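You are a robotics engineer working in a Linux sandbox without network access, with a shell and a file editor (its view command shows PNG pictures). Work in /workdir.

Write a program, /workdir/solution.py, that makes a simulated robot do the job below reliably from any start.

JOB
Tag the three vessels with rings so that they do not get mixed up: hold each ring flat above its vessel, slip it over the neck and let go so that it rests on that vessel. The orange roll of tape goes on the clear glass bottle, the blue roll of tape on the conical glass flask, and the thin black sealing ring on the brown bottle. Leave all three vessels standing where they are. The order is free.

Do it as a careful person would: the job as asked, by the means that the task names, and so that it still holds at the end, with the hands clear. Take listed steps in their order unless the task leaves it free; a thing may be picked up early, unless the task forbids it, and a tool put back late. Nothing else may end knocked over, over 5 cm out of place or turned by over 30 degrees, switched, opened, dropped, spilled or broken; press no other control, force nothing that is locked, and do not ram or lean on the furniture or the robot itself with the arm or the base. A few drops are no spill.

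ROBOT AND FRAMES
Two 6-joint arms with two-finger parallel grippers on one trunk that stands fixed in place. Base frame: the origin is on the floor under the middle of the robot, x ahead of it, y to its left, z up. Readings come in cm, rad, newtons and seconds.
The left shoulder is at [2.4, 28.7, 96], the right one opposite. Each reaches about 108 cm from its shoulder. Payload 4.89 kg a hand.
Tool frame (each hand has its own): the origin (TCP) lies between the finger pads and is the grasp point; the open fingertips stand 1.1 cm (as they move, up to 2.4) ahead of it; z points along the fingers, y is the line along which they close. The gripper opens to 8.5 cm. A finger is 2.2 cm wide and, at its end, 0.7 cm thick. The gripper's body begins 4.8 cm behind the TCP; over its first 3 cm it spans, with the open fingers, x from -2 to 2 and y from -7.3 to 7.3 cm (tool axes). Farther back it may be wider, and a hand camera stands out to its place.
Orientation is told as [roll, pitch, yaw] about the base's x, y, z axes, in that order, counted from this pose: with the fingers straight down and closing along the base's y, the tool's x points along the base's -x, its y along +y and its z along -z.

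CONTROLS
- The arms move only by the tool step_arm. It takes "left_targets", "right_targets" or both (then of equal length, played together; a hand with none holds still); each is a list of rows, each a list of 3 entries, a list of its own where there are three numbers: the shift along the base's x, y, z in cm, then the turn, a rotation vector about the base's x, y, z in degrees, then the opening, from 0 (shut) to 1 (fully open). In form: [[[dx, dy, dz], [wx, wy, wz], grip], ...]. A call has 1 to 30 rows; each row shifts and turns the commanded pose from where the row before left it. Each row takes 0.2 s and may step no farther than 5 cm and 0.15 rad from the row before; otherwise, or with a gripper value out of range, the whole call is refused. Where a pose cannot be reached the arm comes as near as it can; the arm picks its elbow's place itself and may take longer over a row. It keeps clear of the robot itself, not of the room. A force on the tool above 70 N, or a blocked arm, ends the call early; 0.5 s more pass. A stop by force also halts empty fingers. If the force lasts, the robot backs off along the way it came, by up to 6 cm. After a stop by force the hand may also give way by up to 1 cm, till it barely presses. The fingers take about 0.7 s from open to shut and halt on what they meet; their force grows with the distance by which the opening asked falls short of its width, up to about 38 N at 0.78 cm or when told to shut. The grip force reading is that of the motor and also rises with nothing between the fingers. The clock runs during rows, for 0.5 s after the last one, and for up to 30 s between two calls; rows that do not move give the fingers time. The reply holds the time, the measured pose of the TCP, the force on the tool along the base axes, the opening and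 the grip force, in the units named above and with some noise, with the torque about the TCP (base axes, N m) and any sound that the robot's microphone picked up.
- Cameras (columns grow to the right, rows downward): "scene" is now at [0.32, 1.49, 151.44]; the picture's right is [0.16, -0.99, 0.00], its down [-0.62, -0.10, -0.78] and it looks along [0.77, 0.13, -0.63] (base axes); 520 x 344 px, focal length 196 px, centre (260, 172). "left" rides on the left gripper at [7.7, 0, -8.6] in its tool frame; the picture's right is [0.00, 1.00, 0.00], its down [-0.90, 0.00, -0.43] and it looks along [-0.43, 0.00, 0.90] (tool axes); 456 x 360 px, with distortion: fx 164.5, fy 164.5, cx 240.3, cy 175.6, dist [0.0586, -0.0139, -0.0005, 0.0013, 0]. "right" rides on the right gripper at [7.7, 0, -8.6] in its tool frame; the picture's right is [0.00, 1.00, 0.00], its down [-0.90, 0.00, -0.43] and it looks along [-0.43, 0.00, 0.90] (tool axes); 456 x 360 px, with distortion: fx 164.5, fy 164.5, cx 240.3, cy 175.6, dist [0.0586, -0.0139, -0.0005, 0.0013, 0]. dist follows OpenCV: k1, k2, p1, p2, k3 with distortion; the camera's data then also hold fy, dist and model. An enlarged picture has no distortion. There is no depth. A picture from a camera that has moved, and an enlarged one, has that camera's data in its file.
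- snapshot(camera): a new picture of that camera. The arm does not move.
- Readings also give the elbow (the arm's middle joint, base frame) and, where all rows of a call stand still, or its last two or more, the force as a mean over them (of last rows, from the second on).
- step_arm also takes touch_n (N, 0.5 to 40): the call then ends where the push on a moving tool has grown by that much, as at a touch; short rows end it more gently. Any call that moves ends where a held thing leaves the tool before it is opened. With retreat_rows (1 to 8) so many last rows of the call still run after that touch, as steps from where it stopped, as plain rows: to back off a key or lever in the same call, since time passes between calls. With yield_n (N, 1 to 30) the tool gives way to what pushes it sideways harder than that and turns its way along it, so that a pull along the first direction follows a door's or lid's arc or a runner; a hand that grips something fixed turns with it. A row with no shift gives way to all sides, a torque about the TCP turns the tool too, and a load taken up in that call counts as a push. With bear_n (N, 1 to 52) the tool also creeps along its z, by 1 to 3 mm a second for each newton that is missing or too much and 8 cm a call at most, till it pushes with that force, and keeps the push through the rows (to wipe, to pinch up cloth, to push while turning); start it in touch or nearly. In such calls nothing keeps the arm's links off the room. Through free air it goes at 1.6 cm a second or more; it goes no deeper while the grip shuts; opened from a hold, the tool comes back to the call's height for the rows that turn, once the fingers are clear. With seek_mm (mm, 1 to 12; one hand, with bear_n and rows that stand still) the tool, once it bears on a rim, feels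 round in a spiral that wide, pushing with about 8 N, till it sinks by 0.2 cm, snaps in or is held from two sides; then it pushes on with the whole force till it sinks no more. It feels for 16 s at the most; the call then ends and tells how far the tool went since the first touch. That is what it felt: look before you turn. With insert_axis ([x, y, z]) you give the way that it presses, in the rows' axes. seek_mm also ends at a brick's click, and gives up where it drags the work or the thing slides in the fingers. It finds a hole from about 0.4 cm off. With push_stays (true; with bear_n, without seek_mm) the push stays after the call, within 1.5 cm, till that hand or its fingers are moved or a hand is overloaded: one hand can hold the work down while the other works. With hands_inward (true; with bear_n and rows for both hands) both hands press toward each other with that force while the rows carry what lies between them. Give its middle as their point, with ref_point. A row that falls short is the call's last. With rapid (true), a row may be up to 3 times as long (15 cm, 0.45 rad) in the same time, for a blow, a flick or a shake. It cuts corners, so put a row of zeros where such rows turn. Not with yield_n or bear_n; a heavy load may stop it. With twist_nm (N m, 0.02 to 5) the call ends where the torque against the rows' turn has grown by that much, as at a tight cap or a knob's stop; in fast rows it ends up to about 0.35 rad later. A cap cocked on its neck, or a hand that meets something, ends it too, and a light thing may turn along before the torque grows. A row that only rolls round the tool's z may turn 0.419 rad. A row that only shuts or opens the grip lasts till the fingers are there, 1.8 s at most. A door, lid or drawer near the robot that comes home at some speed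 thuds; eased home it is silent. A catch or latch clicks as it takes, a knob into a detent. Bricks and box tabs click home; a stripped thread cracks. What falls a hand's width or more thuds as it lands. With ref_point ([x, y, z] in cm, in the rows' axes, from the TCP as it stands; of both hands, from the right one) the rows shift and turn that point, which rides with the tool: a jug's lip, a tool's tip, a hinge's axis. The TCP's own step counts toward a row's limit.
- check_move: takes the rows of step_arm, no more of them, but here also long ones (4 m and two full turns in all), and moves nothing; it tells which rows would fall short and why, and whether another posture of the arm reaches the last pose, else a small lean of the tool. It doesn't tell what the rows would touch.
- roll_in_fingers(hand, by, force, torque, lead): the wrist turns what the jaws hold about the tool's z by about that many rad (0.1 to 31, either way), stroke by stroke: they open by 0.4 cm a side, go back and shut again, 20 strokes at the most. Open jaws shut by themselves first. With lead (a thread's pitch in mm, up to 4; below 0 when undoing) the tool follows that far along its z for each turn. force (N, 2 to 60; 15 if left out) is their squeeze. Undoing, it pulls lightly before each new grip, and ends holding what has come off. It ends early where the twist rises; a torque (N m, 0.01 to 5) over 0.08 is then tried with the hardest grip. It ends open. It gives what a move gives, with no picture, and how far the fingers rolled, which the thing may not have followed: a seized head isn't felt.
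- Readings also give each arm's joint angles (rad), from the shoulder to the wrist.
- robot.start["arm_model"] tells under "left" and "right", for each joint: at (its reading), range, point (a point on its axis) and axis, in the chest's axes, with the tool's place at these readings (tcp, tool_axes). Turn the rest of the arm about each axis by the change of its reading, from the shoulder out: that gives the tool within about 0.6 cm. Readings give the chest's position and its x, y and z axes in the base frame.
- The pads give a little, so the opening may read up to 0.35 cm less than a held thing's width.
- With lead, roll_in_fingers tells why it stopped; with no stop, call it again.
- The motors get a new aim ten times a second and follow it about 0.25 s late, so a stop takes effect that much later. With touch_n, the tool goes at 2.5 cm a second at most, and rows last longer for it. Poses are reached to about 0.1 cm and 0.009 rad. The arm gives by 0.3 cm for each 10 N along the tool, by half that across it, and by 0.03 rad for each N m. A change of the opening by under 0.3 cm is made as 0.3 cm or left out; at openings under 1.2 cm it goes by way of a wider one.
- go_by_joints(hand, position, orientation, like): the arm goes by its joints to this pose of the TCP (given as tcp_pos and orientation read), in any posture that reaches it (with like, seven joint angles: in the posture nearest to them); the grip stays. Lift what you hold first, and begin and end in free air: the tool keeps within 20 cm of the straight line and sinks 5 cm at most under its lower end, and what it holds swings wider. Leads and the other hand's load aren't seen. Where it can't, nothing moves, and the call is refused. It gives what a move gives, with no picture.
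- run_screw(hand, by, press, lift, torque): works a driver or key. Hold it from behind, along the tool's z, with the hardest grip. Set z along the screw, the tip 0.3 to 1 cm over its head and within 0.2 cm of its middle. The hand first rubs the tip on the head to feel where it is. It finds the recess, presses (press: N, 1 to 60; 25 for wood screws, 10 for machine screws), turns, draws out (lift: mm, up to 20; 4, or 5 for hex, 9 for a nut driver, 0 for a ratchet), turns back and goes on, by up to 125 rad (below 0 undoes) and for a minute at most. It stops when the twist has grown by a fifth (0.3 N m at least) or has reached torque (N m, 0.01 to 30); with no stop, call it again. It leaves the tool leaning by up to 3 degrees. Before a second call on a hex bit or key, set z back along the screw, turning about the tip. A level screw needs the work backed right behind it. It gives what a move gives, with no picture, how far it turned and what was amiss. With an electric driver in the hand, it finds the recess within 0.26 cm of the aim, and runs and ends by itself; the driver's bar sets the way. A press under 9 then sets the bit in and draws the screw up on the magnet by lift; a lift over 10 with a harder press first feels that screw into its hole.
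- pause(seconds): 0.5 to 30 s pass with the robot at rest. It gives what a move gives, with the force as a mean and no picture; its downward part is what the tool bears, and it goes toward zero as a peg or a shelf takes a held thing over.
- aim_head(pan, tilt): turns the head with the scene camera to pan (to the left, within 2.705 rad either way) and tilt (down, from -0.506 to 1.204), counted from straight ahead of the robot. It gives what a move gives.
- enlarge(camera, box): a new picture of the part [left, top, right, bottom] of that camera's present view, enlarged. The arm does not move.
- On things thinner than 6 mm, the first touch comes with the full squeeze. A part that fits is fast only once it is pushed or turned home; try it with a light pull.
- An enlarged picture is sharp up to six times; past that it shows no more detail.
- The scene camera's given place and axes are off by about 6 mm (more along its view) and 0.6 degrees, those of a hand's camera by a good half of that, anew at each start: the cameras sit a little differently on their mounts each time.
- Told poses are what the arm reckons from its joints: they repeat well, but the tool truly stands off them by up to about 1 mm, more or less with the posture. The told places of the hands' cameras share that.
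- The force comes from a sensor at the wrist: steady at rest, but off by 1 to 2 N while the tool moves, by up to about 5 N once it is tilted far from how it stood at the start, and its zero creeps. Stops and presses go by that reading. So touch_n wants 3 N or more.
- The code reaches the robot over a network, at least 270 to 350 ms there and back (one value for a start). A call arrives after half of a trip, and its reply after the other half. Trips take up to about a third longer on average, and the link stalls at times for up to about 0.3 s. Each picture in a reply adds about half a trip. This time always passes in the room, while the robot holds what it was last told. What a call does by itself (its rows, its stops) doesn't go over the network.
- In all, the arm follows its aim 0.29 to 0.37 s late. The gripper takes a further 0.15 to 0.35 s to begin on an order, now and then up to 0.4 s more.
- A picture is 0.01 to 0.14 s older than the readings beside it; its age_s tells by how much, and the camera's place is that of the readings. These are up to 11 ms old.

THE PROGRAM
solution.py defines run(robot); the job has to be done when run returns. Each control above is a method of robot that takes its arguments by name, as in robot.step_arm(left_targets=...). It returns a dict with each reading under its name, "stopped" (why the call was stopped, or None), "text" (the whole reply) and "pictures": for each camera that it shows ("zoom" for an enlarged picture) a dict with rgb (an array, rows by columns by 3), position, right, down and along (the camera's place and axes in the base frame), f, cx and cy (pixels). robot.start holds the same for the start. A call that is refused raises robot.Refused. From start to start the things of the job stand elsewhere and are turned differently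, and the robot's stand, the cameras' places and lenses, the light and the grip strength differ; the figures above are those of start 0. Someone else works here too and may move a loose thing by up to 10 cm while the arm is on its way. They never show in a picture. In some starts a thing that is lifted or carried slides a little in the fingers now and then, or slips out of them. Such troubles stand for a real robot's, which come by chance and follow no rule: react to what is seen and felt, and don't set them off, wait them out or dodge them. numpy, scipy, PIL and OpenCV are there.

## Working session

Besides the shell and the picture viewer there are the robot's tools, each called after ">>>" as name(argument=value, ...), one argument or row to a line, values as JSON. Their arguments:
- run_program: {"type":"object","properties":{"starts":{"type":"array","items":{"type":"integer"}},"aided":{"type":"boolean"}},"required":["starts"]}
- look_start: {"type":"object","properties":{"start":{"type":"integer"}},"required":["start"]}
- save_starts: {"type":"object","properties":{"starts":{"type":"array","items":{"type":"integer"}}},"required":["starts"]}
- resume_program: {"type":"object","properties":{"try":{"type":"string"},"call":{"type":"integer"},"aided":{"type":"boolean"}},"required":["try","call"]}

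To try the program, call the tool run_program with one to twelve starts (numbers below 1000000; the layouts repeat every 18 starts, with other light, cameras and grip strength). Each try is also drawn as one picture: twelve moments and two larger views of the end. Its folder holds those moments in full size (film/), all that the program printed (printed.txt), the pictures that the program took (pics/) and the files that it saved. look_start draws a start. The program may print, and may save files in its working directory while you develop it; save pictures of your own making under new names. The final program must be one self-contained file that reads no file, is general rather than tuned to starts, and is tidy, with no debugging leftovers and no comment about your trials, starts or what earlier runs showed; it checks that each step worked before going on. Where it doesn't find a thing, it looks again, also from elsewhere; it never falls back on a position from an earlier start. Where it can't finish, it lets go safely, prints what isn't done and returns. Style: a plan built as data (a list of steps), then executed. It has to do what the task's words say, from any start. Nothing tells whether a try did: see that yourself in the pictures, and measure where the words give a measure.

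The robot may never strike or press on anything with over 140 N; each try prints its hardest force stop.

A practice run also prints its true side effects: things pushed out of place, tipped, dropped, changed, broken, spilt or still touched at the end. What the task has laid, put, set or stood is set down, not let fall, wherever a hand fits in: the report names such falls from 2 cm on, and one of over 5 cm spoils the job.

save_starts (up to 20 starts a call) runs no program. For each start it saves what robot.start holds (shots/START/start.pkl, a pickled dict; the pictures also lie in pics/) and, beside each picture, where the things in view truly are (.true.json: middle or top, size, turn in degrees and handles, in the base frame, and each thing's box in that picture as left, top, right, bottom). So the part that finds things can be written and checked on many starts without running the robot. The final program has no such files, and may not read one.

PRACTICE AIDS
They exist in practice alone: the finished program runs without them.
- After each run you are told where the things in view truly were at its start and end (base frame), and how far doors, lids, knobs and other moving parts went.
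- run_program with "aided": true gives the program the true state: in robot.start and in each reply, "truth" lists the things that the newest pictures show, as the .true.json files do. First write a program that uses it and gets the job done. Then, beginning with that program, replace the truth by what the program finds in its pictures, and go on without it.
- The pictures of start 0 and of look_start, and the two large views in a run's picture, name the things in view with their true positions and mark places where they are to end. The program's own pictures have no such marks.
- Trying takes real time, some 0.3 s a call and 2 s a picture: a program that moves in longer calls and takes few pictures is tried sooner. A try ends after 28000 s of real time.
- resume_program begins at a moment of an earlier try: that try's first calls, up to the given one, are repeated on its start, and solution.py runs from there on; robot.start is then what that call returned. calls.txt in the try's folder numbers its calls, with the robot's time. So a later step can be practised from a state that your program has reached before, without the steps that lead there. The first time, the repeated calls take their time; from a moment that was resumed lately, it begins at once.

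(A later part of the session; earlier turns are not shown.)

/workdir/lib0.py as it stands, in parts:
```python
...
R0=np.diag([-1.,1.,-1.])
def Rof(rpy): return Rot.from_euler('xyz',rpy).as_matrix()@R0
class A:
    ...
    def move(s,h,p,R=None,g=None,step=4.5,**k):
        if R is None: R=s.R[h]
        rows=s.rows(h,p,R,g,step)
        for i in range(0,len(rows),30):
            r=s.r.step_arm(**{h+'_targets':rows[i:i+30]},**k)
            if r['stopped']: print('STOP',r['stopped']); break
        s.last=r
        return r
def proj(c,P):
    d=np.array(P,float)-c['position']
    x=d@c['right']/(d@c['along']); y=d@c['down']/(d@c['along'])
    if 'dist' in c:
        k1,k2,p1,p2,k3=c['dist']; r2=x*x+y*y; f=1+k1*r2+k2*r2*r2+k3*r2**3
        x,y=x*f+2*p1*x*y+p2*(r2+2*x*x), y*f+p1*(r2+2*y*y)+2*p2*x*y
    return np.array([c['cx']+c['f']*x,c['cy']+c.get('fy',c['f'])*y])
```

>>> run_program(
  starts=[1],
  aided=true,
)

```text
start 1: the program crashed; ended at 9 s after 10 calls; force stops 0; side effects: none; picture: runs/002_start1/film.png
truly, at the start (base frame, cm): polyimide tape middle [58.1, -4.3, 90.9], turned -164.0 degrees; di water bottle middle [76.5, -31.6, 98.4], turned -18.0 degrees; blue cleanroom tape middle [59.4, 27.2, 90.9], turned 132.0 degrees; conical flask middle [82.0, -4.5, 97.2], turned -155.0 degrees; vacuum centring ring middle [78.5, -17.8, 90.3], turned -163.0 degrees; anisole bottle middle [76.7, 15.6, 97.2], turned -63.0 degrees
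truly, at the end (base frame, cm): polyimide tape middle [58.1, -4.3, 90.9], turned -164.0 degrees; di water bottle middle [76.5, -31.6, 98.4], turned -18.0 degrees; blue cleanroom tape middle [59.4, 27.2, 90.9], turned 132.0 degrees; conical flask middle [82.0, -4.5, 97.2], turned -155.0 degrees; vacuum centring ring middle [78.5, -17.8, 90.3], turned -163.0 degrees; anisole bottle middle [76.7, 15.6, 97.2], turned -63.0 degrees; bonder logbook cover middle [79.6, 39.6, 91.0], turned to -0.0 degrees (shut 0.0, open 175.0); bonder logbook middle [79.7, 40.0, 90.5], turned -100.0 degrees; wire bonder bond lever middle [94.2, 34.0, 101.1], turned to -0.0 degrees (shut 0.0, open 50.0)
truly, parts that move: bonder logbook cover turns from 0 (shut) to 175 (open) degrees: -0 at the start, -0 to -0 on the way, -0 at the end; wire bonder bond lever turns from 0 (shut) to 50 (open) degrees: -0 at the start, -0 to -0 on the way, -0 at the end
, -1.000e-04, -7.654e-01]), 'along': array([ 7.654e-01,  1.000e-04, -6.436e-01]), 'f': 1533.8, 'cx': 192.4, 'cy': 350.1, 'age_s': 0.039, 'rgb': (344, 520, 3)}
di water bottle {'position': array([  0.35,  -0.  , 151.24]), 'right': array([ 1.e-04, -1.e+00,  0.e+00]), 'down': array([-6.436e-01, -1.000e-04, -7.654e-01]), 'along': array([ 7.654e-01,  1.000e-04, -6.436e-01]), 'f': 1533.8, 'cx': -262.1, 'cy': 319.4, 'age_s': 0.038, 'rgb': (344, 520, 3)}
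polyimide tape {'position': array([  0.35,  -0.  , 151.24]), 'right': array([ 1.e-04, -1.e+00,  0.e+00]), 'down': array([-6.436e-01, -1.000e-04, -7.654e-01]), 'along': array([ 7.654e-01,  1.000e-04, -6.436e-01]), 'f': 1533.8, 'cx': 186.3, 'cy': 6.1, 'age_s': 0.046, 'rgb': (344, 520, 3)}
blue cleanroom tape {'position': array([  0.35,  -0.  , 151.24]), 'right': array([ 1.e-04, -1.e+00,  0.e+00]), 'down': array([-6.436e-01, -1.000e-04, -7.654e-01]), 'along': array([ 7.654e-01,  1.000e-04, -6.436e-01]), 'f': 1533.8, 'cx': 757.6, 'cy': 24.6, 'age_s': 0.055, 'rgb': (344, 520, 3)}
vacuum centring ring {'position': array([  0.35,  -0.  , 151.24]), 'right': array([ 1.e-04, -1.e+00,  0.e+00]), 'down': array([-6.436e-01, -1.000e-04, -7.654e-01]), 'along': array([ 7.654e-01,  1.000e-04, -6.436e-01]), 'f': 1533.8, 'cx': -10.3, 'cy': 233.4, 'age_s': 0.04, 'rgb': (344, 520, 3)}
6.14 times; it has an f, cx and cy of its own
time: 9.3
left_tcp_pos: [56.67, 15.62, 107.03]
left_orientation: [0.0, -1.126, 0.001]
left_force: [-2.9, 1.4, 2.4]
left_torque: [0.0, 0.08, -0.2]
left_finger_gap: 8.51
left_grip_force: 0.0
left_joint angles: [0.393, 0.148, 0.0, 2.274, 3.517, 1.923, 0.176]
left_elbow: [11.6, 38.91, 138.01]
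right_tcp_pos: [44.33, -16.82, 125.59]
right_orientation: [0.0, -0.002, 0.0]
right_force: [0.0, 0.2, 0.1]
right_torque: [-0.03, 0.0, 0.02]
right_finger_gap: 8.51
right_grip_force: 0.1
right_joint angles: [0.284, -0.086, 0.0, 1.361, 1.276, 1.571, 0.286]
right_elbow: [2.3, -42.4, 138.3]
left joints allow a turn about the tool's z of: [3.142, -2.793]
chest position: [0.0, 0.01, 95.98]
chest axes: [[1.0, 0.0, 0.0001], [0.0, 1.0, 0.0], [-0.0001, 0.0, 1.0]]
head pan, tilt: [0.0, 0.7]
Traceback (most recent call last):
  File "solution.py", line 53, in run
    c=r['pictures'][h]
      ~~~~~~~~~~~~~^^^
KeyError: 'left'
```

```bash
cd /workdir; ls -R runs/002_start1; cat runs/002_start1/calls.txt; head -c 3500 runs/002_start1/printed.txt
python3 -c "
from PIL import Image
import glob
f=sorted(glob.glob('runs/002_start1/pics/*zoom*.png'))
W=Image.new('RGB',(520*3,344*2))
for i,x in enumerate(f[:6]): W.paste(Image.open(x),((i%3)*520,(i//3)*344))
W.save('/tmp/m.png')"
```

```text
runs/002_start1:
calls.txt
film
film.png
pics
printed.txt
solution.py

runs/002_start1/film:
00_0s.png
01_0s.png
02_2s.png
03_2s.png
04_2s.png
05_2s.png
06_8s.png
07_8s.png
08_8s.png
09_8s.png
10_9s.png
11_9s.png

runs/002_start1/pics:
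000_left.json
000_left.png
000_right.json
000_right.png
000_scene.json
000_scene.png
002_scene.json
002_scene.png
003_zoom.json
003_zoom.png
004_zoom.json
004_zoom.png
005_zoom.json
005_zoom.png
006_zoom.json
006_zoom.png
007_zoom.json
007_zoom.png
008_zoom.json
008_zoom.png
1 1.2 s aim_head
2 1.6 s snapshot
3 2.1 s enlarge
4 2.6 s enlarge
5 3.1 s enlarge
6 3.6 s enlarge
7 4.1 s enlarge
8 4.6 s enlarge
9 7.5 s step_arm
10 9.3 s step_arm
[{'name': 'polyimide tape', 'centre': [58.1, -4.3, 90.9], 'size': [6.8, 6.8, 1.9], 'yaw': -164.0, 'tilt': 0, 'foot_top_z': [90.0, 91.9]}, {'name': 'di water bottle', 'centre': [76.5, -31.6, 98.4], 'size': [7.8, 7.6, 16.8], 'yaw': -18.0, 'tilt': 0, 'foot_top_z': [90.0, 106.8]}, {'name': 'blue cleanroom tape', 'centre': [59.4, 27.2, 90.9], 'size': [6.8, 6.8, 1.9], 'yaw': 132.0, 'tilt': 0, 'foot_top_z': [90.0, 91.9]}, {'name': 'conical flask', 'centre': [82.0, -4.5, 97.2], 'size': [8.4, 8.4, 14.5], 'yaw': -155.0, 'tilt': 0, 'foot_top_z': [90.0, 104.5]}, {'name': 'vacuum centring ring', 'centre': [78.5, -17.8, 90.3], 'size': [5.9, 5.1, 0.7], 'yaw': -163.0, 'tilt': 0, 'foot_top_z': [90.0, 90.7]}, {'name': 'anisole bottle', 'centre': [76.7, 15.6, 97.2], 'size': [6.8, 6.8, 14.5], 'yaw': -63.0, 'tilt': 0, 'foot_top_z': [90.0, 104.5]}]
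dict_keys(['stopped', 'text', 'time', 'left_tcp_pos', 'left_orientation', 'left_force', 'left_torque', 'left_finger_gap', 'left_grip_force', 'left_joint angles', 'left_elbow', 'right_tcp_pos', 'right_orientation', 'right_force', 'right_torque', 'right_finger_gap', 'right_grip_force', 'right_joint angles', 'right_elbow', 'chest position', 'chest axes', 'head pan, tilt', 'truth', 'pictures']) dict_keys([])
time: 1.2
left_tcp_pos: [51.58, 22.08, 121.97]
left_orientation: [0.0, 0.0, 0.0]
left_force: [-0.1, -0.1, 0.0]
left_torque: [0.02, -0.01, 0.0]
left_finger_gap: 8.51
left_grip_force: 0.0
left_joint angles: [0.14, -0.012, 0.0, 1.386, 1.374, 1.573, 0.14]
left_elbow: [5.41, 41.39, 138.5]
right_tcp_pos: [44.34, -16.79, 125.57]
right_orientation: [0.0, 0.0, 0.0]
right_force: [-0.1, -0.1, 0.4]
right_torque: [0.02, -0.02, 0.0]
right_finger_gap: 8.51
right_grip_force: 0.1
right_joint angles: [0.284, -0.086, 0.0, 1.36, 1.276, 1.571, 0.286]
right_elbow: [2.3, -42.3, 138.29]
chest position: [0.0, 0.01, 95.98]
chest axes: [[1.0, 0.0, 0.0], [0.0, 1.0, 0.0], [0.0, 0.0, 1.0]]
head pan, tilt: [0.0, 0.7]
taken
anisole bottle {'position': array([  0.35,  -0.  , 151.24]), 'right': array([ 1.e-04, -1.e+00,  0.e+00]), 'down': array([-6.436e-01, -1.000e-04, -7.654e-01]), 'along': array([ 7.654e-01,  1.000e-04, -6.436e-01]), 'f': 1533.8, 'cx': 518.0, 'cy': 301.0, 'age_s': 0.05, 'rgb': (344, 520, 3)}
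conical flask {'position': array([  0.35,  -0.  , 151.24]), 'right': array([ 1.e-04, -1.e+00,  0.e+00]), 'down': array([-6.436e-01, -1.000e-04, -7.654e-01]), 'along': array([ 7.654e-01,  1.000e-04, -6.436e-01]), 'f': 1533.8, 'cx': 192.4, 'cy': 350.1, 'age_s': 0.039, 'rgb': (344, 520, 3)}
di water bottle {'position': array([  0.35,  -0.  , 151.24]), 'right': array([ 1.e-04, -1.e+00,  0.e+00]), 'down': array([-6.436e-01, -1.000e-04, -7.654e-01]), 'along': array([ 7.654e-01,  1.000e-04, -6.436e-01]), 'f': 1533.8, 'cx': -262.1, 'cy': 319.4, 'age_s': 0.038, 'rgb': (344, 520, 3)}
polyimide tape {'position': array([  0.35,  -0.  , 151.24]), 'right': array([ 1.e-04, -1.e+00,  0.e+00]), 'down': array([-6.436e-01, -1.000e-04, -7.654e-01]), 'along': array([ 7.654e-01,  1.000e-04, -6.436e-01]), 'f': 1533.8, 'cx': 186.3, 'cy': 6.1, 'age_s': 0.046, 'rgb': (344, 520, 3)}
blue cleanroom tape {'position': array([  0.35,  -0.  , 151.24]), 'right': array([ 1.e-04, -1.e+00,  0.e+00]), 'down': array([-6.436e-01, -1.000e-04, -7.654e-01]), 'along': array([ 7.654e-01,  1.000e-04, -6.436e-01]), 'f': 1533.8, 'cx': 757.6, 'cy': 24.6, 'age_s': 0.055, 'rgb': (344, 520, 3)}
vacuum centring ring {'position': array([  0.35,  -0.  , 151.24]), 'right': array([ 1.e-04, -1.e+00
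```

View /tmp/m.png

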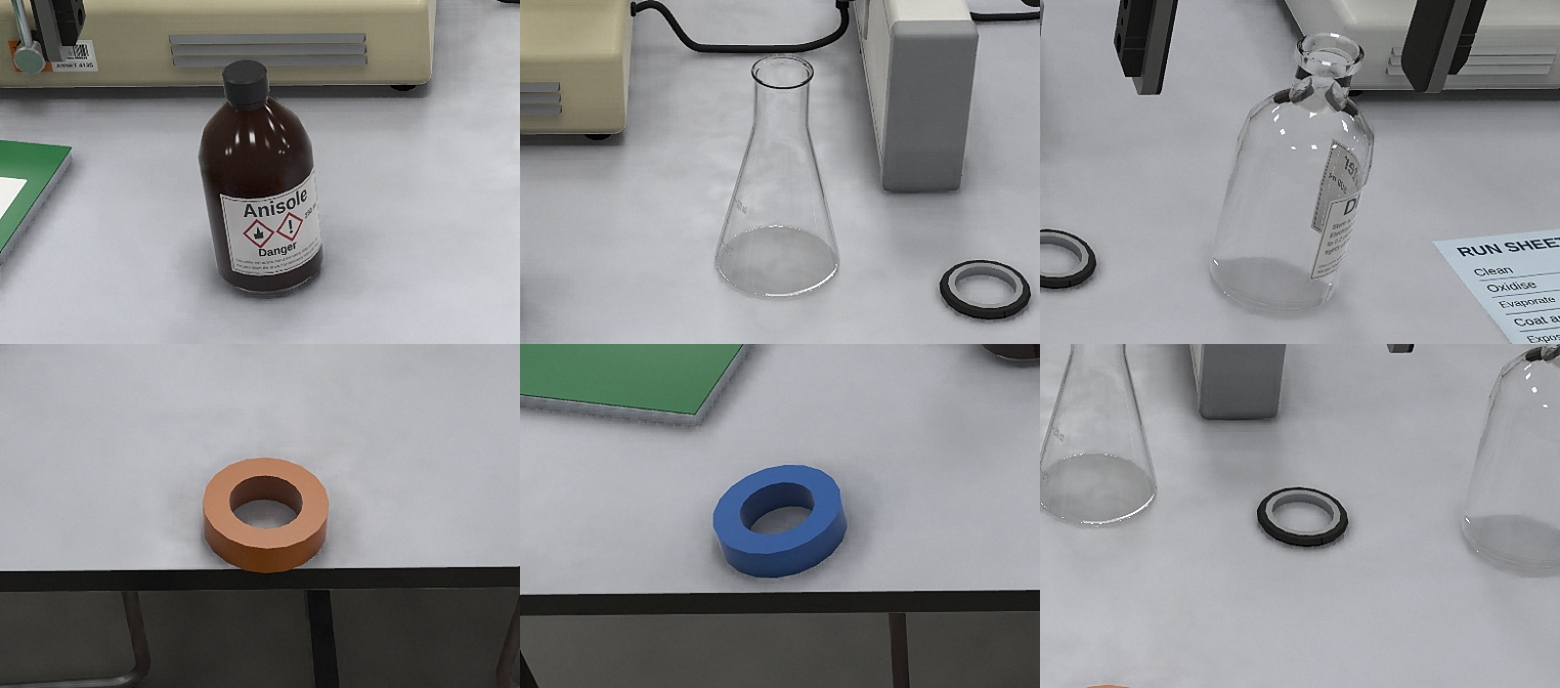

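```bash
cd /workdir; cat lib0.py > solution.py; cat >> solution.py <<'E'
def zoomat(robot,h,c,P,half):
    u=proj(c,P); hw=half; hh=half*360/456
    return robot.enlarge(camera=h,box=[int(u[0]-hw),int(u[1]-hh),int(u[0]+hw),int(u[1]+hh)])
def run(robot):
    a=A(robot)
    T={t['name']:t for t in robot.start['truth']}
    for h,n in [('left','anisole bottle'),('right','conical flask'),('right','di water bottle')]:
        P=np.array(T[n]['centre']); top=T[n]['foot_top_z'][1]
        R=Rof([0,np.radians(-64.6),0])
        a.move(h,[P[0]-25,P[1],120],R)
        r=a.move(h,[P[0]-15,P[1],107],R)
        c=robot.snapshot(camera=h)['pictures'][h]
        print(n,{k:v for k,v in c.items() if k!='rgb'})
        zoomat(robot,h,c,P,100)
        zoomat(robot,h,c,[P[0],P[1],top-2],40)
        a.move(h,[P[0]-25,P[1],120],R)
        R=Rof([0,0,0])
        a.move(h,[P[0],P[1],120],R)
        a.move(h,[P[0],P[1],top+5],R)
        c=robot.snapshot(camera=h)['pictures'][h]
        zoomat(robot,h,c,[P[0],P[1],top],40)
        a.move(h,[P[0],P[1],120],R)
        if h=='left': a.move(h,[50,30,120])
    for h,n in [('right','vacuum centring ring'),('right','polyimide tape'),('left','blue cleanroom tape')]:
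        P=np.array(T[n]['centre'])
        a.move(h,[P[0],P[1],120],R)
        a.move(h,[P[0]+4,P[1],110],R)
        c=robot.snapshot(camera=h)['pictures'][h]
        zoomat(robot,h,c,P,38)
        a.move(h,[P[0],P[1],120],R)
        if n[0]=='p': a.move(h,[50,-30,120])
E
```

```text
(no output)
```

>>> run_program(
  starts=[1],
  aided=true,
)

```text
start 1: the program ran to its end; ended at 69 s after 50 calls; force stops 0; side effects: none; picture: runs/003_start1/film.png
truly, at the start (base frame, cm): polyimide tape middle [58.1, -4.3, 90.9], turned -164.0 degrees; di water bottle middle [76.5, -31.6, 98.4], turned -18.0 degrees; blue cleanroom tape middle [59.4, 27.2, 90.9], turned 132.0 degrees; conical flask middle [82.0, -4.5, 97.2], turned -155.0 degrees; vacuum centring ring middle [78.5, -17.8, 90.3], turned -163.0 degrees; anisole bottle middle [76.7, 15.6, 97.2], turned -63.0 degrees
truly, at the end (base frame, cm): polyimide tape middle [58.1, -4.3, 90.9], turned -164.0 degrees; di water bottle middle [76.5, -31.6, 98.4], turned -18.0 degrees; blue cleanroom tape middle [59.4, 27.2, 90.9], turned 132.0 degrees; conical flask middle [82.0, -4.5, 97.2], turned -155.0 degrees; vacuum centring ring middle [78.5, -17.8, 90.3], turned -163.0 degrees; anisole bottle middle [76.7, 15.6, 97.2], turned -63.0 degrees; bonder logbook cover middle [79.6, 39.6, 91.0], turned to -0.0 degrees (shut 0.0, open 175.0); bonder logbook middle [79.7, 40.0, 90.5], turned -100.0 degrees; wire bonder bond lever middle [94.2, 34.0, 101.1], turned to -0.0 degrees (shut 0.0, open 50.0); run sheet of lot A middle [71.0, -52.0, 90.0], its own corners [[59.6, -46.2, 90.0], [61.6, -60.8, 90.0], [82.4, -57.9, 90.1], [80.3, -43.2, 90.0]], 100% lying open
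truly, parts that move: bonder logbook cover turns from 0 (shut) to 175 (open) degrees: -0 at the start, -0 to -0 on the way, -0 at the end; wire bonder bond lever turns from 0 (shut) to 50 (open) degrees: -0 at the start, -0 to -0 on the way, -0 at the end; wire bonder clamp turns from 0 (shut) to 60 (open) degrees: 0 at the start, 0 to 0 on the way, 0 at the end
anisole bottle {'position': array([ 50.57,  15.6 , 103.67]), 'right': array([-2.0e-04,  1.0e+00,  1.2e-03]), 'down': array([-0.001 , -0.0012,  1.    ]), 'along': array([1.e+00, 2.e-04, 1.e-03]), 'f': 164.5, 'cx': 240.3, 'cy': 175.6, 'fy': 164.5, 'dist': array([ 0.0586, -0.0139, -0.0005,  0.0013,  0.    ]), 'model': 'radial', 'age_s': 0.056}
conical flask {'position': array([ 55.97,  -4.43, 103.81]), 'right': array([0.0039, 1.    , 0.0028]), 'down': array([-0.0024, -0.0028,  1.    ]), 'along': array([ 1.    , -0.0039,  0.0024]), 'f': 164.5, 'cx': 240.3, 'cy': 175.6, 'fy': 164.5, 'dist': array([ 0.0586, -0.0139, -0.0005,  0.0013,  0.    ]), 'model': 'radial', 'age_s': 0.04}
di water bottle {'position': array([ 47.6 , -31.55, 102.05]), 'right': array([-0.0022,  1.    ,  0.0021]), 'down': array([-0.1587, -0.0024,  0.9874]), 'along': array([0.9874, 0.0018, 0.1587]), 'f': 164.5, 'cx': 240.3, 'cy': 175.6, 'fy': 164.5, 'dist': array([ 0.0586, -0.0139, -0.0005,  0.0013,  0.    ]), 'model': 'radial', 'age_s': 0.026}
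```

```bash
cd /workdir; cat > mont.py <<'E'
import sys,glob
from PIL import Image, ImageDraw
def mont(files,out,cols=4,scale=1):
    ims=[Image.open(f).convert('RGB') for f in files]
    w=int(max(i.width for i in ims)*scale); h=int(max(i.height for i in ims)*scale)
    W=Image.new('RGB',(w*cols,h*((len(ims)+cols-1)//cols)))
    for i,(im,f) in enumerate(zip(ims,files)):
        if scale!=1: im=im.resize((int(im.width*scale),int(im.height*scale)),Image.LANCZOS)
        ImageDraw.Draw(im).text((3,3),f.split('/')[-1],fill=(255,255,0))
        W.paste(im,((i%cols)*w,(i//cols)*h))
    W.save(out)
if __name__=='__main__':
    mont(sys.argv[3:],'/tmp/m.png',int(sys.argv[1]),float(sys.argv[2]))
E
ls runs/003_start1/pics/*.png | tail -n +4; python3 mont.py 5 0.8 $(ls runs/003_start1/pics/*.png | tail -n +4)
```

```text
runs/003_start1/pics/003_left.png
runs/003_start1/pics/004_zoom.png
runs/003_start1/pics/006_zoom.png
runs/003_start1/pics/011_left.png
runs/003_start1/pics/012_zoom.png
runs/003_start1/pics/018_right.png
runs/003_start1/pics/019_zoom.png
runs/003_start1/pics/021_zoom.png
runs/003_start1/pics/026_right.png
runs/003_start1/pics/027_zoom.png
runs/003_start1/pics/032_right.png
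runs/003_start1/pics/033_zoom.png
runs/003_start1/pics/034_zoom.png
runs/003_start1/pics/039_right.png
runs/003_start1/pics/040_zoom.png
runs/003_start1/pics/045_right.png
runs/003_start1/pics/047_zoom.png
runs/003_start1/pics/052_right.png
runs/003_start1/pics/053_zoom.png
runs/003_start1/pics/059_left.png
runs/003_start1/pics/060_zoom.png
```

View /tmp/m.png

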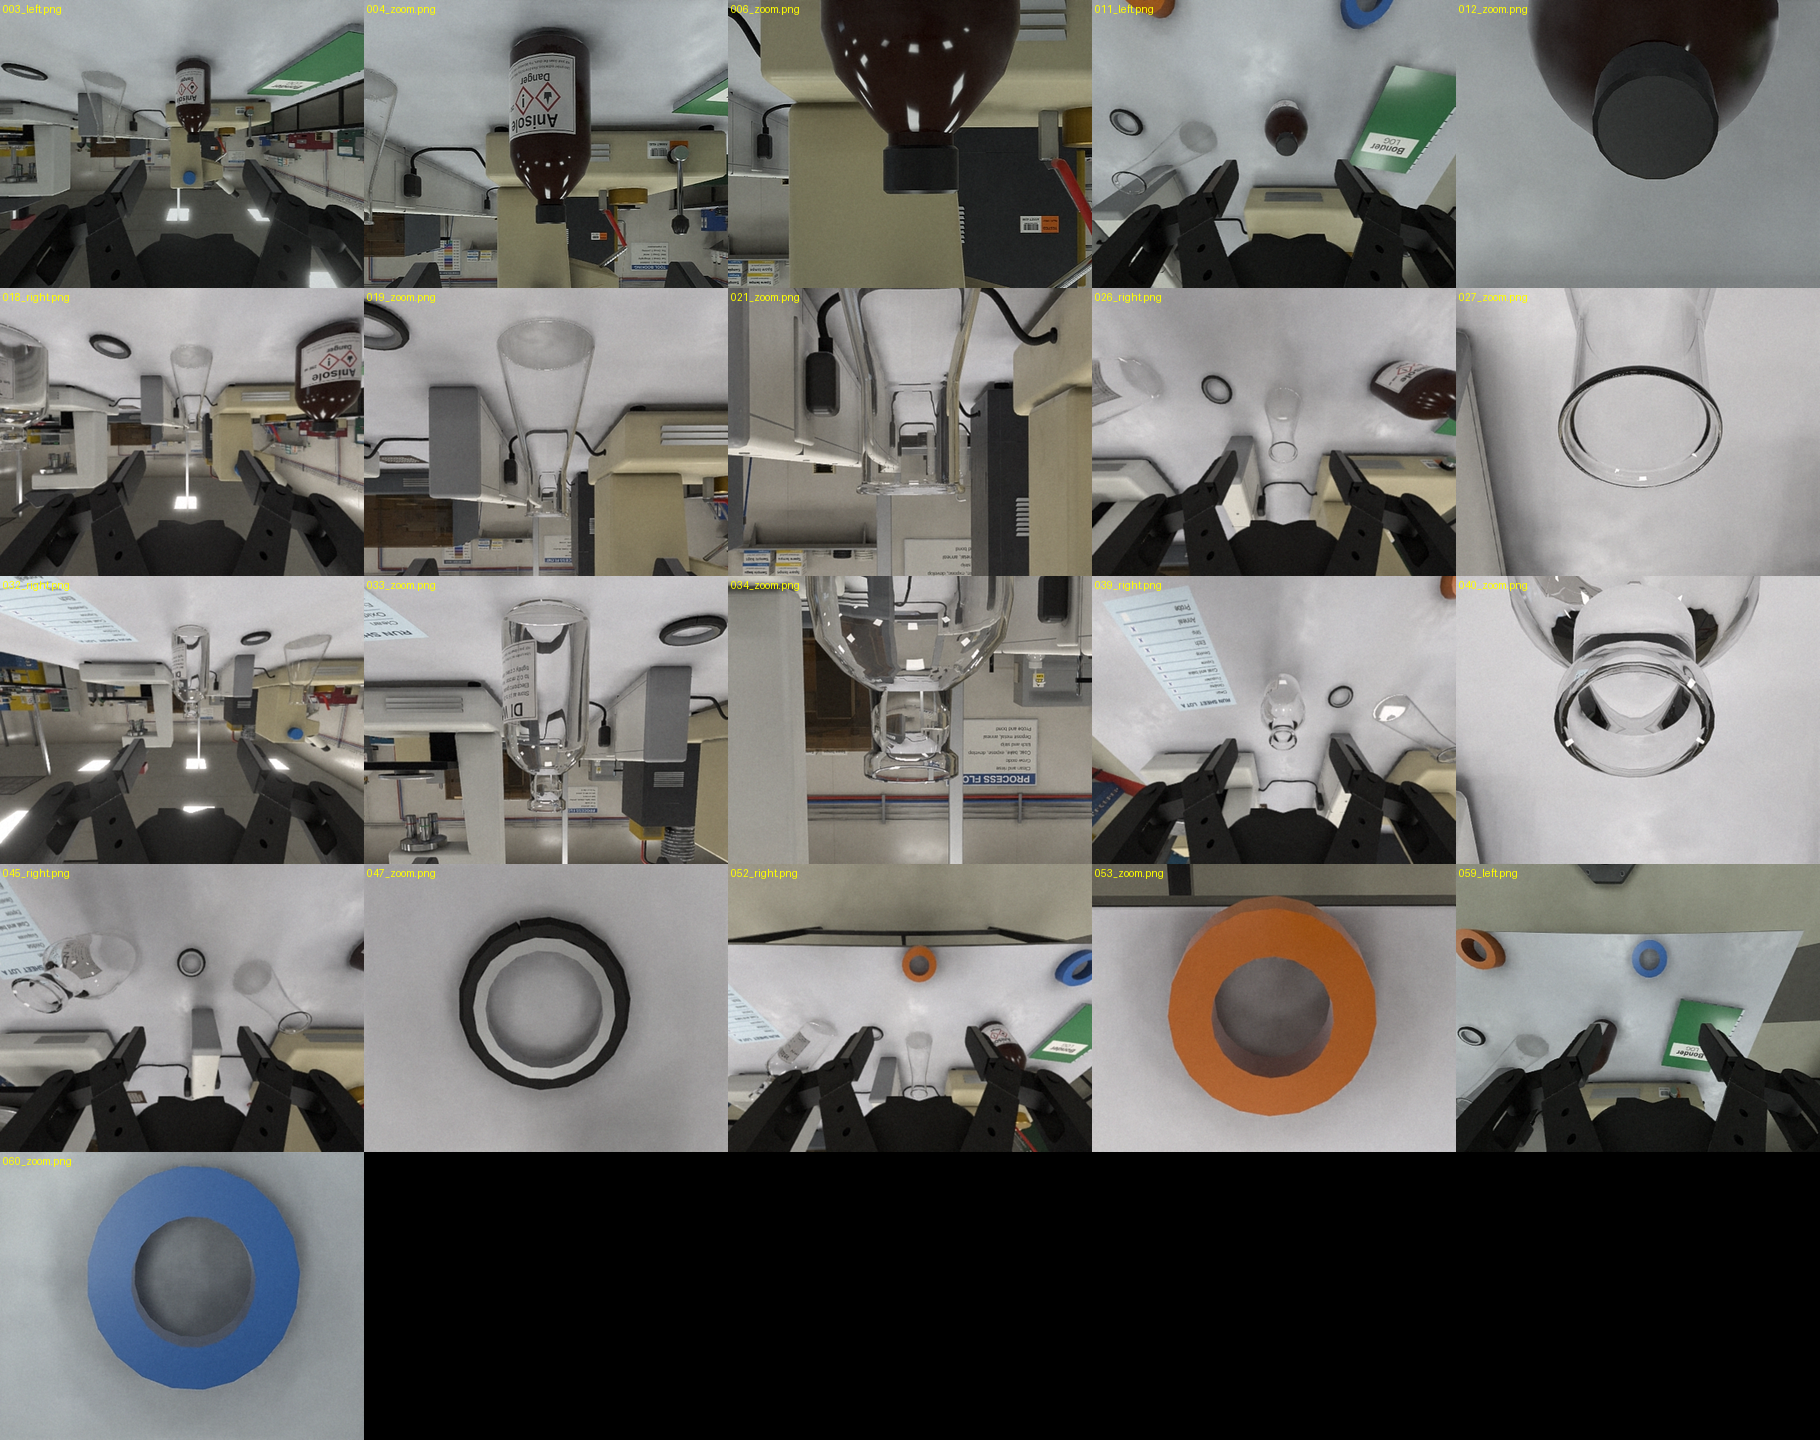

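```bash
cd /workdir; cat > dev.py <<'E'
import json,numpy as np,cv2
from PIL import Image
def load(f):
    c=json.load(open(f.replace('.png','.json')))
    for k in('position','right','down','along'): c[k]=np.array(c[k],float)
    c['rgb']=np.array(Image.open(f).convert('RGB'))
    return c
def proj(c,P):
    d=np.array(P,float)-c['position']
    z=d@c['along']; x=d@c['right']/z; y=d@c['down']/z
    if 'dist' in c:
        k1,k2,p1,p2,k3=c['dist']; r2=x*x+y*y; f=1+k1*r2+k2*r2*r2+k3*r2**3
        x,y=x*f+2*p1*x*y+p2*(r2+2*x*x), y*f+p1*(r2+2*y*y)+2*p2*x*y
    return np.stack([c['cx']+c['f']*x,c['cy']+c.get('fy',c['f'])*y],-1)
def rect(c,o,u,v,half,ppc):
    n=int(2*half*ppc); g=(np.arange(n)-n/2)/ppc
    P=np.array(o,float)+g[None,:,None]*np.array(u,float)+g[:,None,None]*np.array(v,float)
    m=proj(c,P).astype(np.float32)
    return cv2.remap(c['rgb'],m[...,0],m[...,1],cv2.INTER_CUBIC)
def grid(im,ppc,step=1):
    im=im.copy(); n=im.shape[0]
    ov=im.copy()
    for k in range(-20,21):
        p=int(n/2+k*step*ppc)
        cv2.line(ov,(p,0),(p,n),(255,0,0),1); cv2.line(ov,(0,p),(n,p),(255,0,0),1)
    return cv2.addWeighted(im,.7,ov,.3,0)
E
python3 -c "
from dev import *
d='runs/003_start1/pics/'
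L=[('012_zoom',[76.7,15.6,104.5]),('027_zoom',[82,-4.5,104.5]),('040_zoom',[76.5,-31.6,106.8]),('047_zoom',[78.5,-17.8,90.7]),('053_zoom',[58.1,-4.3,91.9]),('060_zoom',[59.4,27.2,91.9])]
ims=[grid(rect(load(d+f+'.png'),o,[0,-1,0],[-1,0,0],3 if i<4 else 3.75,100 if i<4 else 80),100 if i<4 else 80) for i,(f,o) in enumerate(L)]
Image.fromarray(np.vstack([np.hstack(ims[:3]),np.hstack(ims[3:])])).save('/tmp/m.png')
L=[('004_zoom',[76.7,15.6,99]),('019_zoom',[82,-4.5,99]),('033_zoom',[76.5,-31.6,99])]
ims=[grid(rect(load(d+f+'.png'),o,[0,-1,0],[0,0,-1],10,40),40)[:,150:650] for i,(f,o) in enumerate(L)]
L=[('006_zoom',[76.7,15.6,103]),('021_zoom',[82,-4.5,103]),('034_zoom',[76.5,-31.6,105])]
ims2=[grid(rect(load(d+f+'.png'),o,[0,-1,0],[0,0,-1],5,50),50) for i,(f,o) in enumerate(L)]
Image.fromarray(np.vstack([np.hstack(ims),np.hstack(ims2)])).save('/tmp/m2.png')
"
```

```text
(no output)
```

View /tmp/m.png

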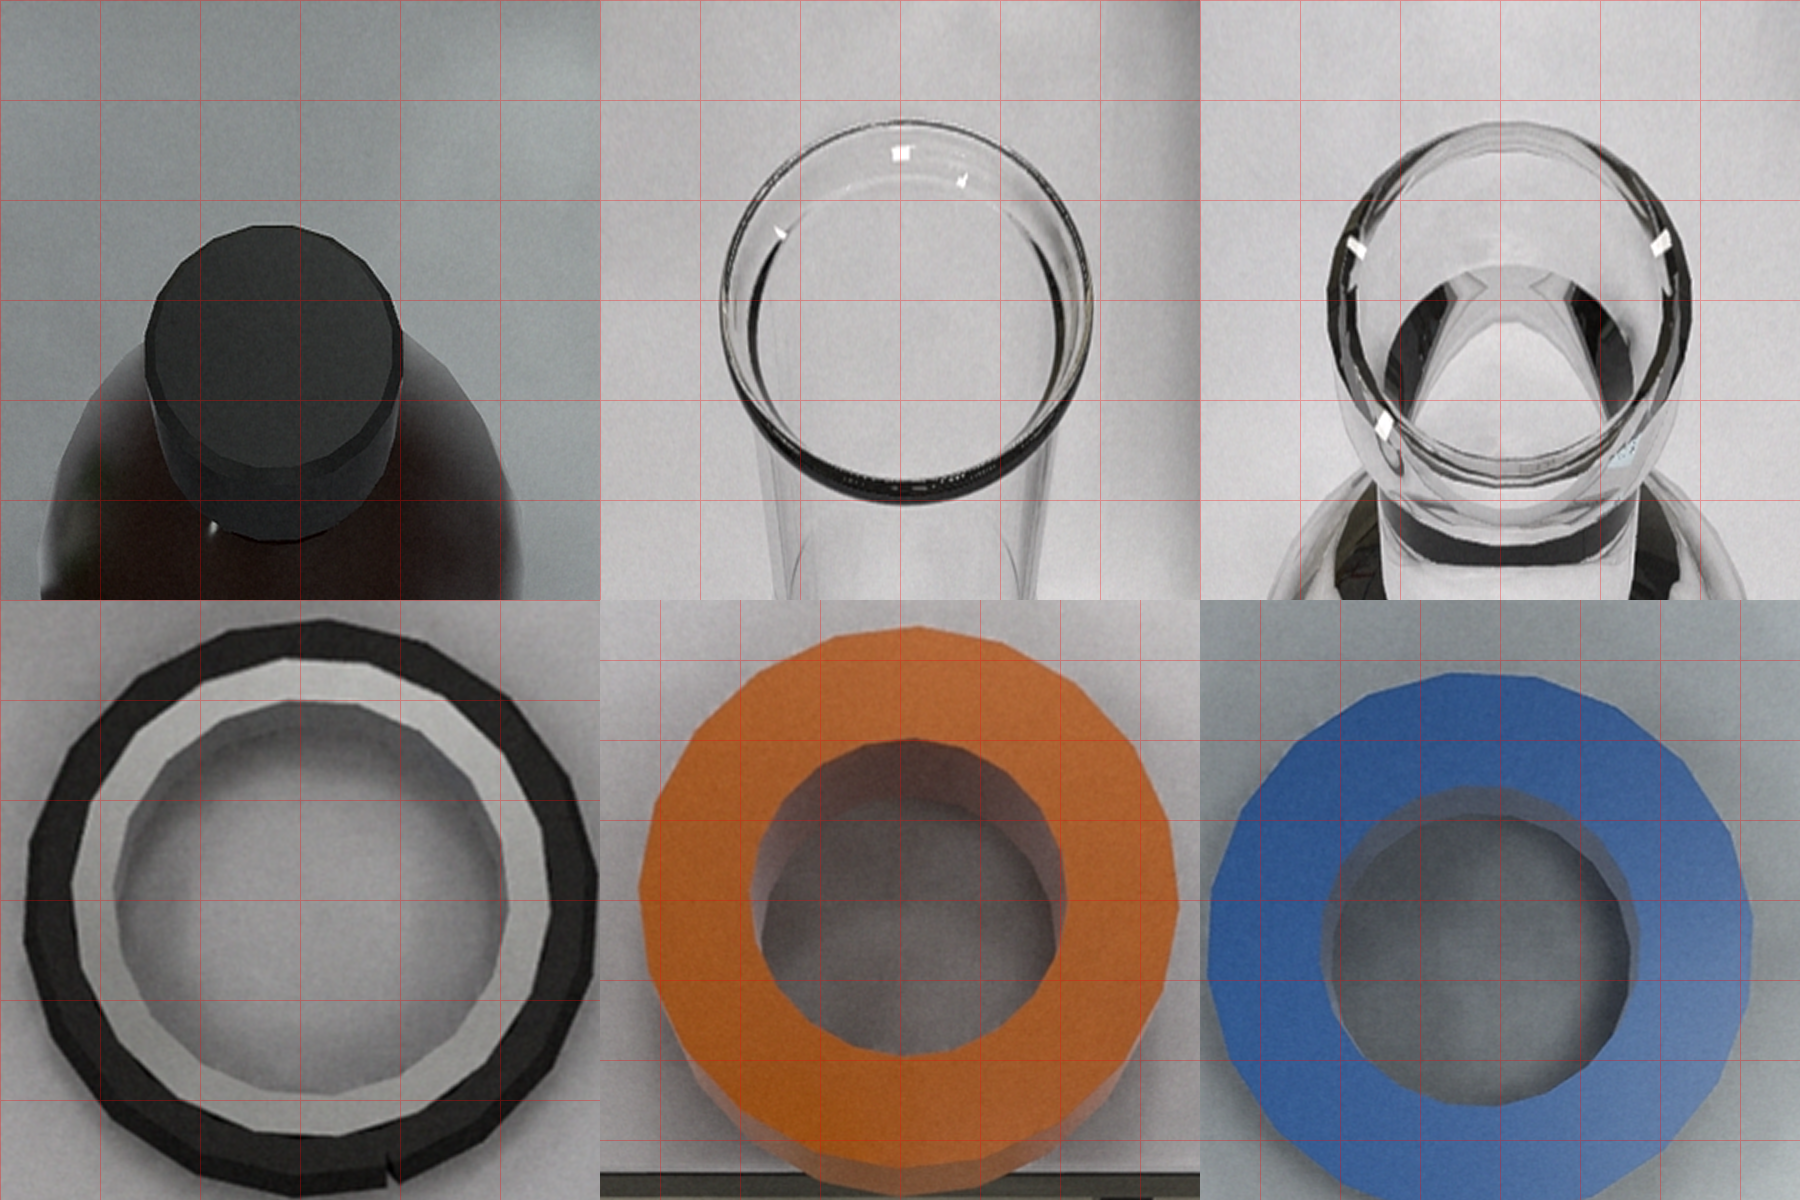

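View /tmp/m2.png

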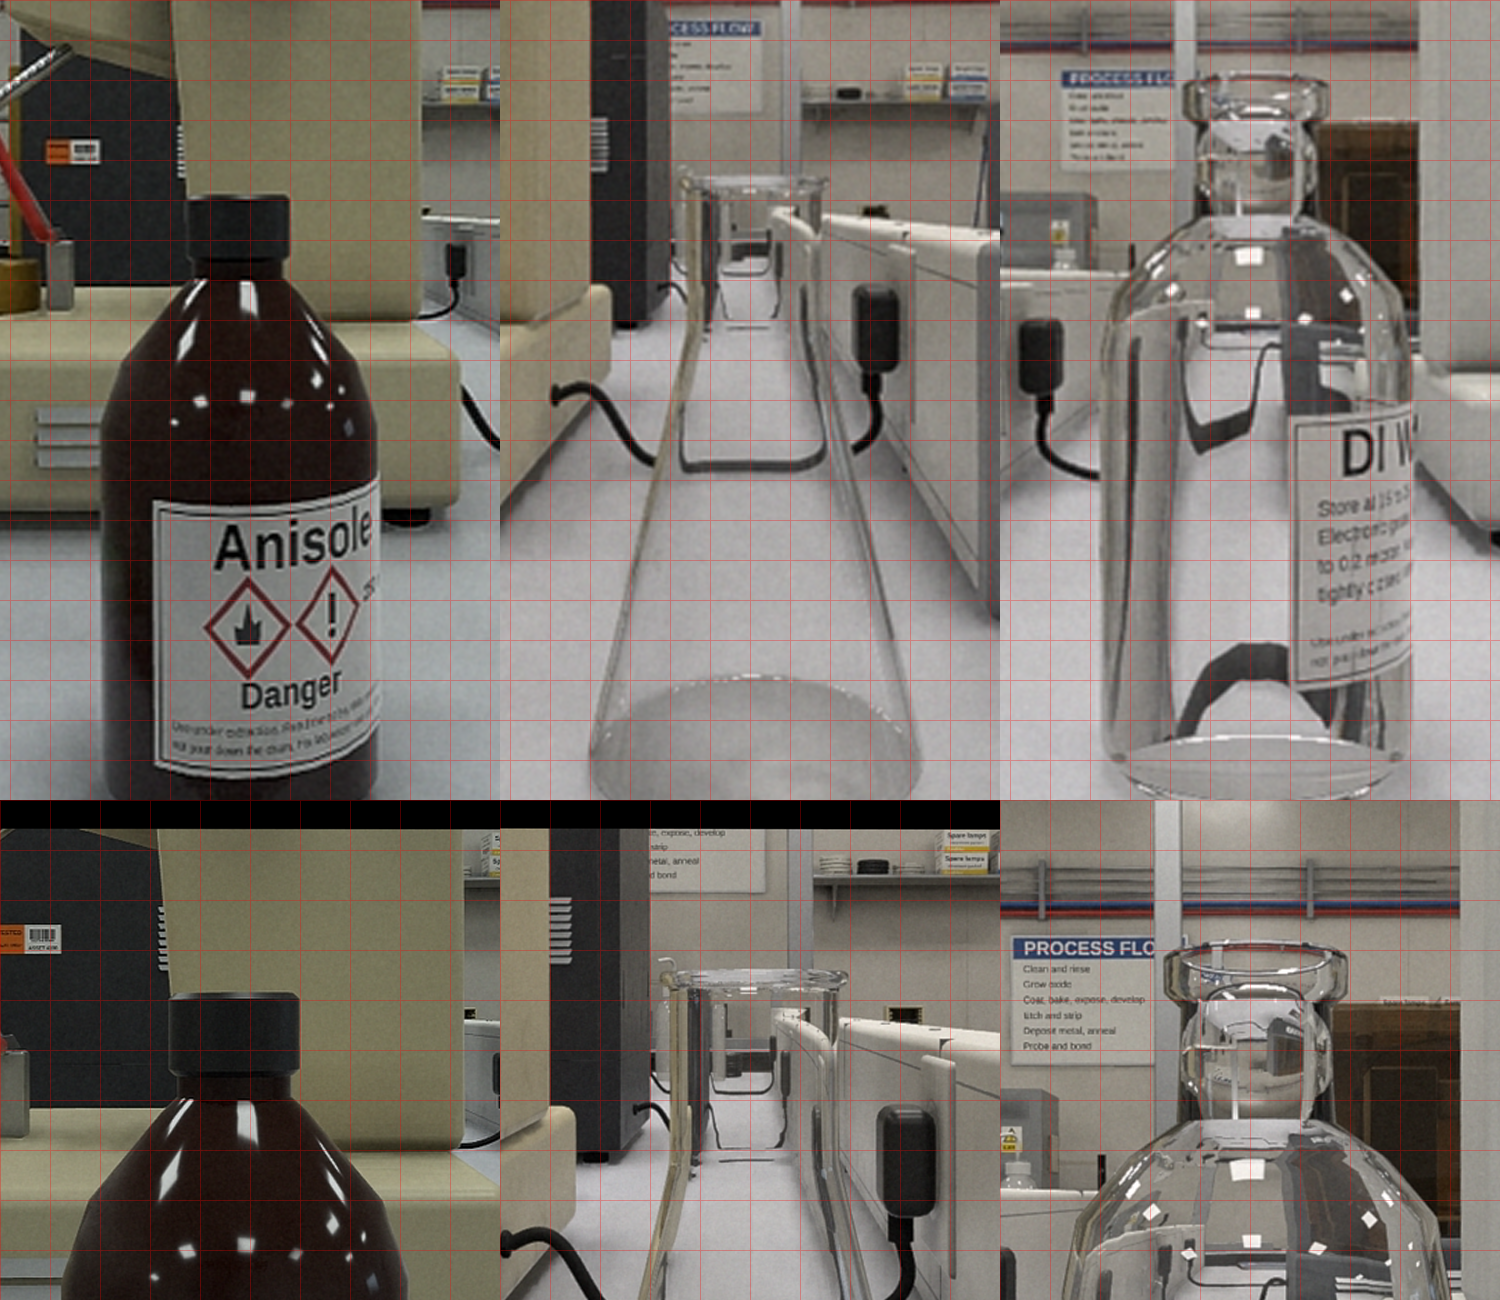

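```bash
cd /workdir; cat >> lib0.py <<'E'
def toolR(heading,tilt):
    # camera on the 'heading' side, fingers lean towards heading
    h=np.array([np.cos(heading),np.sin(heading),0]); up=np.array([0,0,1.])
    z=np.sin(tilt)*h-np.cos(tilt)*up; x=np.cos(tilt)*h+np.sin(tilt)*up
    return np.stack([x,np.cross(z,x),z],1)
def zoomat(robot,h,c,P,half):
    u=proj(c,P); hw=half; hh=half*c['rgb'].shape[0]/c['rgb'].shape[1]
    return robot.enlarge(camera=h,box=[int(u[0]-hw),int(u[1]-hh),int(u[0]+hw),int(u[1]+hh)])
E
cat lib0.py > solution.py; cat >> solution.py <<'E'
def run(robot):
    a=A(robot)
    T={t['name']:t for t in robot.start['truth']}
    robot.aim_head(pan=0,tilt=0.7)
    a.move('left',[40,45,125])
    a.move('right',[55,-10,112])
    # side look with the left hand camera
    R=Rot.from_euler('z',-90,degrees=True).as_matrix()@Rof([0,np.radians(-64.6),0])
    r=a.move('left',[50,35,124],R); print(r['text'])
    for yaw,g in ((0,1),(90,0.8)):
        r=a.move('right',[55,-10,112],Rof([0,0,np.radians(yaw)]),g=g)
        robot.pause(seconds=1)
        c=robot.snapshot(camera='left')['pictures']['left']
        zoomat(robot,'left',c,[55,-10,124],70)
        zoomat(robot,'left',c,[35,-30,124],150)
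    a.move('left',[40,45,125],R0)
    for hd in (90,50,30):
        r=a.move('right',[55,-10,118],toolR(np.radians(180-(180-hd)),0),g=1); print(hd,r['right_joint angles'],r['right_tcp_pos'],r['right_orientation'])
E
python3 - <<'E'
import json
for f in ['011_left','026_right','039_right']:
    print(open('/workdir/runs/003_start1/pics/'+f+'.json').read())
E
```

```text
{"position": [68.76, 15.55, 118.13], "right": [-0.0029, 1.0, -0.0021], "down": [0.9005, 0.0035, 0.4348], "along": [0.4348, -0.0007, -0.9005], "f": 164.5, "cx": 240.3, "cy": 175.6, "fy": 164.5, "dist": [0.0586, -0.0139, -0.0005, 0.0013, 0], "model": "radial", "age_s": 0.026}
{"position": [69.57, -4.46, 116.76], "right": [0.002, 1.0, 0.0015], "down": [0.8226, -0.0026, 0.5685], "along": [0.5685, 0.0001, -0.8226], "f": 164.5, "cx": 240.3, "cy": 175.6, "fy": 164.5, "dist": [0.0586, -0.0139, -0.0005, 0.0013, 0], "model": "radial", "age_s": 0.043}
{"position": [64.1, -31.58, 119.06], "right": [0.0027, 1.0, 0.0036], "down": [0.8216, -0.0043, 0.57], "along": [0.57, 0.0014, -0.8217], "f": 164.5, "cx": 240.3, "cy": 175.6, "fy": 164.5, "dist": [0.0586, -0.0139, -0.0005, 0.0013, 0], "model": "radial", "age_s": 0.05}
```

>>> run_program(
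  starts=[1],
  aided=true,
)

```text
start 1: the program ran to its end; ended at 33 s after 18 calls; force stops 0; side effects: none; picture: runs/004_start1/film.png
truly, at the start (base frame, cm): polyimide tape middle [58.1, -4.3, 90.9], turned -164.0 degrees; di water bottle middle [76.5, -31.6, 98.4], turned -18.0 degrees; blue cleanroom tape middle [59.4, 27.2, 90.9], turned 132.0 degrees; conical flask middle [82.0, -4.5, 97.2], turned -155.0 degrees; vacuum centring ring middle [78.5, -17.8, 90.3], turned -163.0 degrees; anisole bottle middle [76.7, 15.6, 97.2], turned -63.0 degrees
truly, at the end (base frame, cm): polyimide tape middle [58.1, -4.3, 90.9], turned -164.0 degrees; di water bottle middle [76.5, -31.6, 98.4], turned -18.0 degrees; blue cleanroom tape middle [59.4, 27.2, 90.9], turned 132.0 degrees; conical flask middle [82.0, -4.5, 97.2], turned -155.0 degrees; vacuum centring ring middle [78.5, -17.8, 90.3], turned -163.0 degrees; anisole bottle middle [76.7, 15.6, 97.2], turned -63.0 degrees
truly, parts that move: bonder logbook cover turns from 0 (shut) to 175 (open) degrees: -0 at the start, -0 to -0 on the way, -0 at the end
time: 9.2
left_tcp_pos: [49.94, 35.1, 124.08]
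left_orientation: [-0.002, -1.127, -1.569]
left_force: [0.0, -0.6, -0.3]
left_torque: [-0.06, 0.06, 0.04]
left_finger_gap: 8.51
left_grip_force: 0.0
left_joint angles: [-0.621, -0.021, 0.0, 1.497, 0.59, 0.745, -2.601]
left_elbow: [5.7, 40.91, 138.48]
right_tcp_pos: [54.99, -10.01, 112.01]
right_orientation: [0.0, 0.0, -0.002]
right_force: [0.1, -0.1, -0.1]
right_torque: [0.03, 0.0, 0.01]
right_finger_gap: 8.51
right_grip_force: 0.1
right_joint angles: [0.347, 0.183, 0.0, 1.428, 1.613, 1.571, 0.347]
right_elbow: [13.1, -38.68, 137.79]
left joints allow a turn about the tool's z of: [0.349, -5.585]
chest position: [0.0, 0.01, 95.98]
chest axes: [[1.0, -0.0001, 0.0], [0.0001, 1.0, 0.0], [0.0, 0.0, 1.0]]
head pan, tilt: [0.0, 0.702]
90 [0.349, 0.188, 0.0, 1.269, 1.459, 1.573, 1.922] [54.97, -9.98, 118.03] [0.003, 0.0, -1.574]
50 [0.349, 0.19, 0.0, 1.267, 1.457, 1.573, 2.62] [54.97, -9.97, 118.02] [0.002, 0.0, -2.271]
30 [0.349, 0.19, 0.0, 1.265, 1.456, 1.573, 2.969] [54.97, -9.97, 118.03] [0.002, 0.0, -2.62]
```

```bash
cd /workdir; ls runs/004_start1/pics/*.png; python3 -c "
from dev import *
import glob
f=sorted(glob.glob('runs/004_start1/pics/*zoom.png'))
ims=[grid(rect(load(f[i]),[55,-10,122],[-1,0,0],[0,0,-1],15,20),20,2) for i in (0,2)]
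ims.append(grid(rect(load(f[1]),[35,-25,122],[-1,0,0],[0,0,-1],40,7.5),7.5,10))
Image.fromarray(np.hstack(ims)).save('/tmp/m.png')
"
```

```text
runs/004_start1/pics/000_left.png
runs/004_start1/pics/000_right.png
runs/004_start1/pics/000_scene.png
runs/004_start1/pics/009_left.png
runs/004_start1/pics/010_zoom.png
runs/004_start1/pics/011_zoom.png
runs/004_start1/pics/015_left.png
runs/004_start1/pics/016_zoom.png
runs/004_start1/pics/017_zoom.png
```

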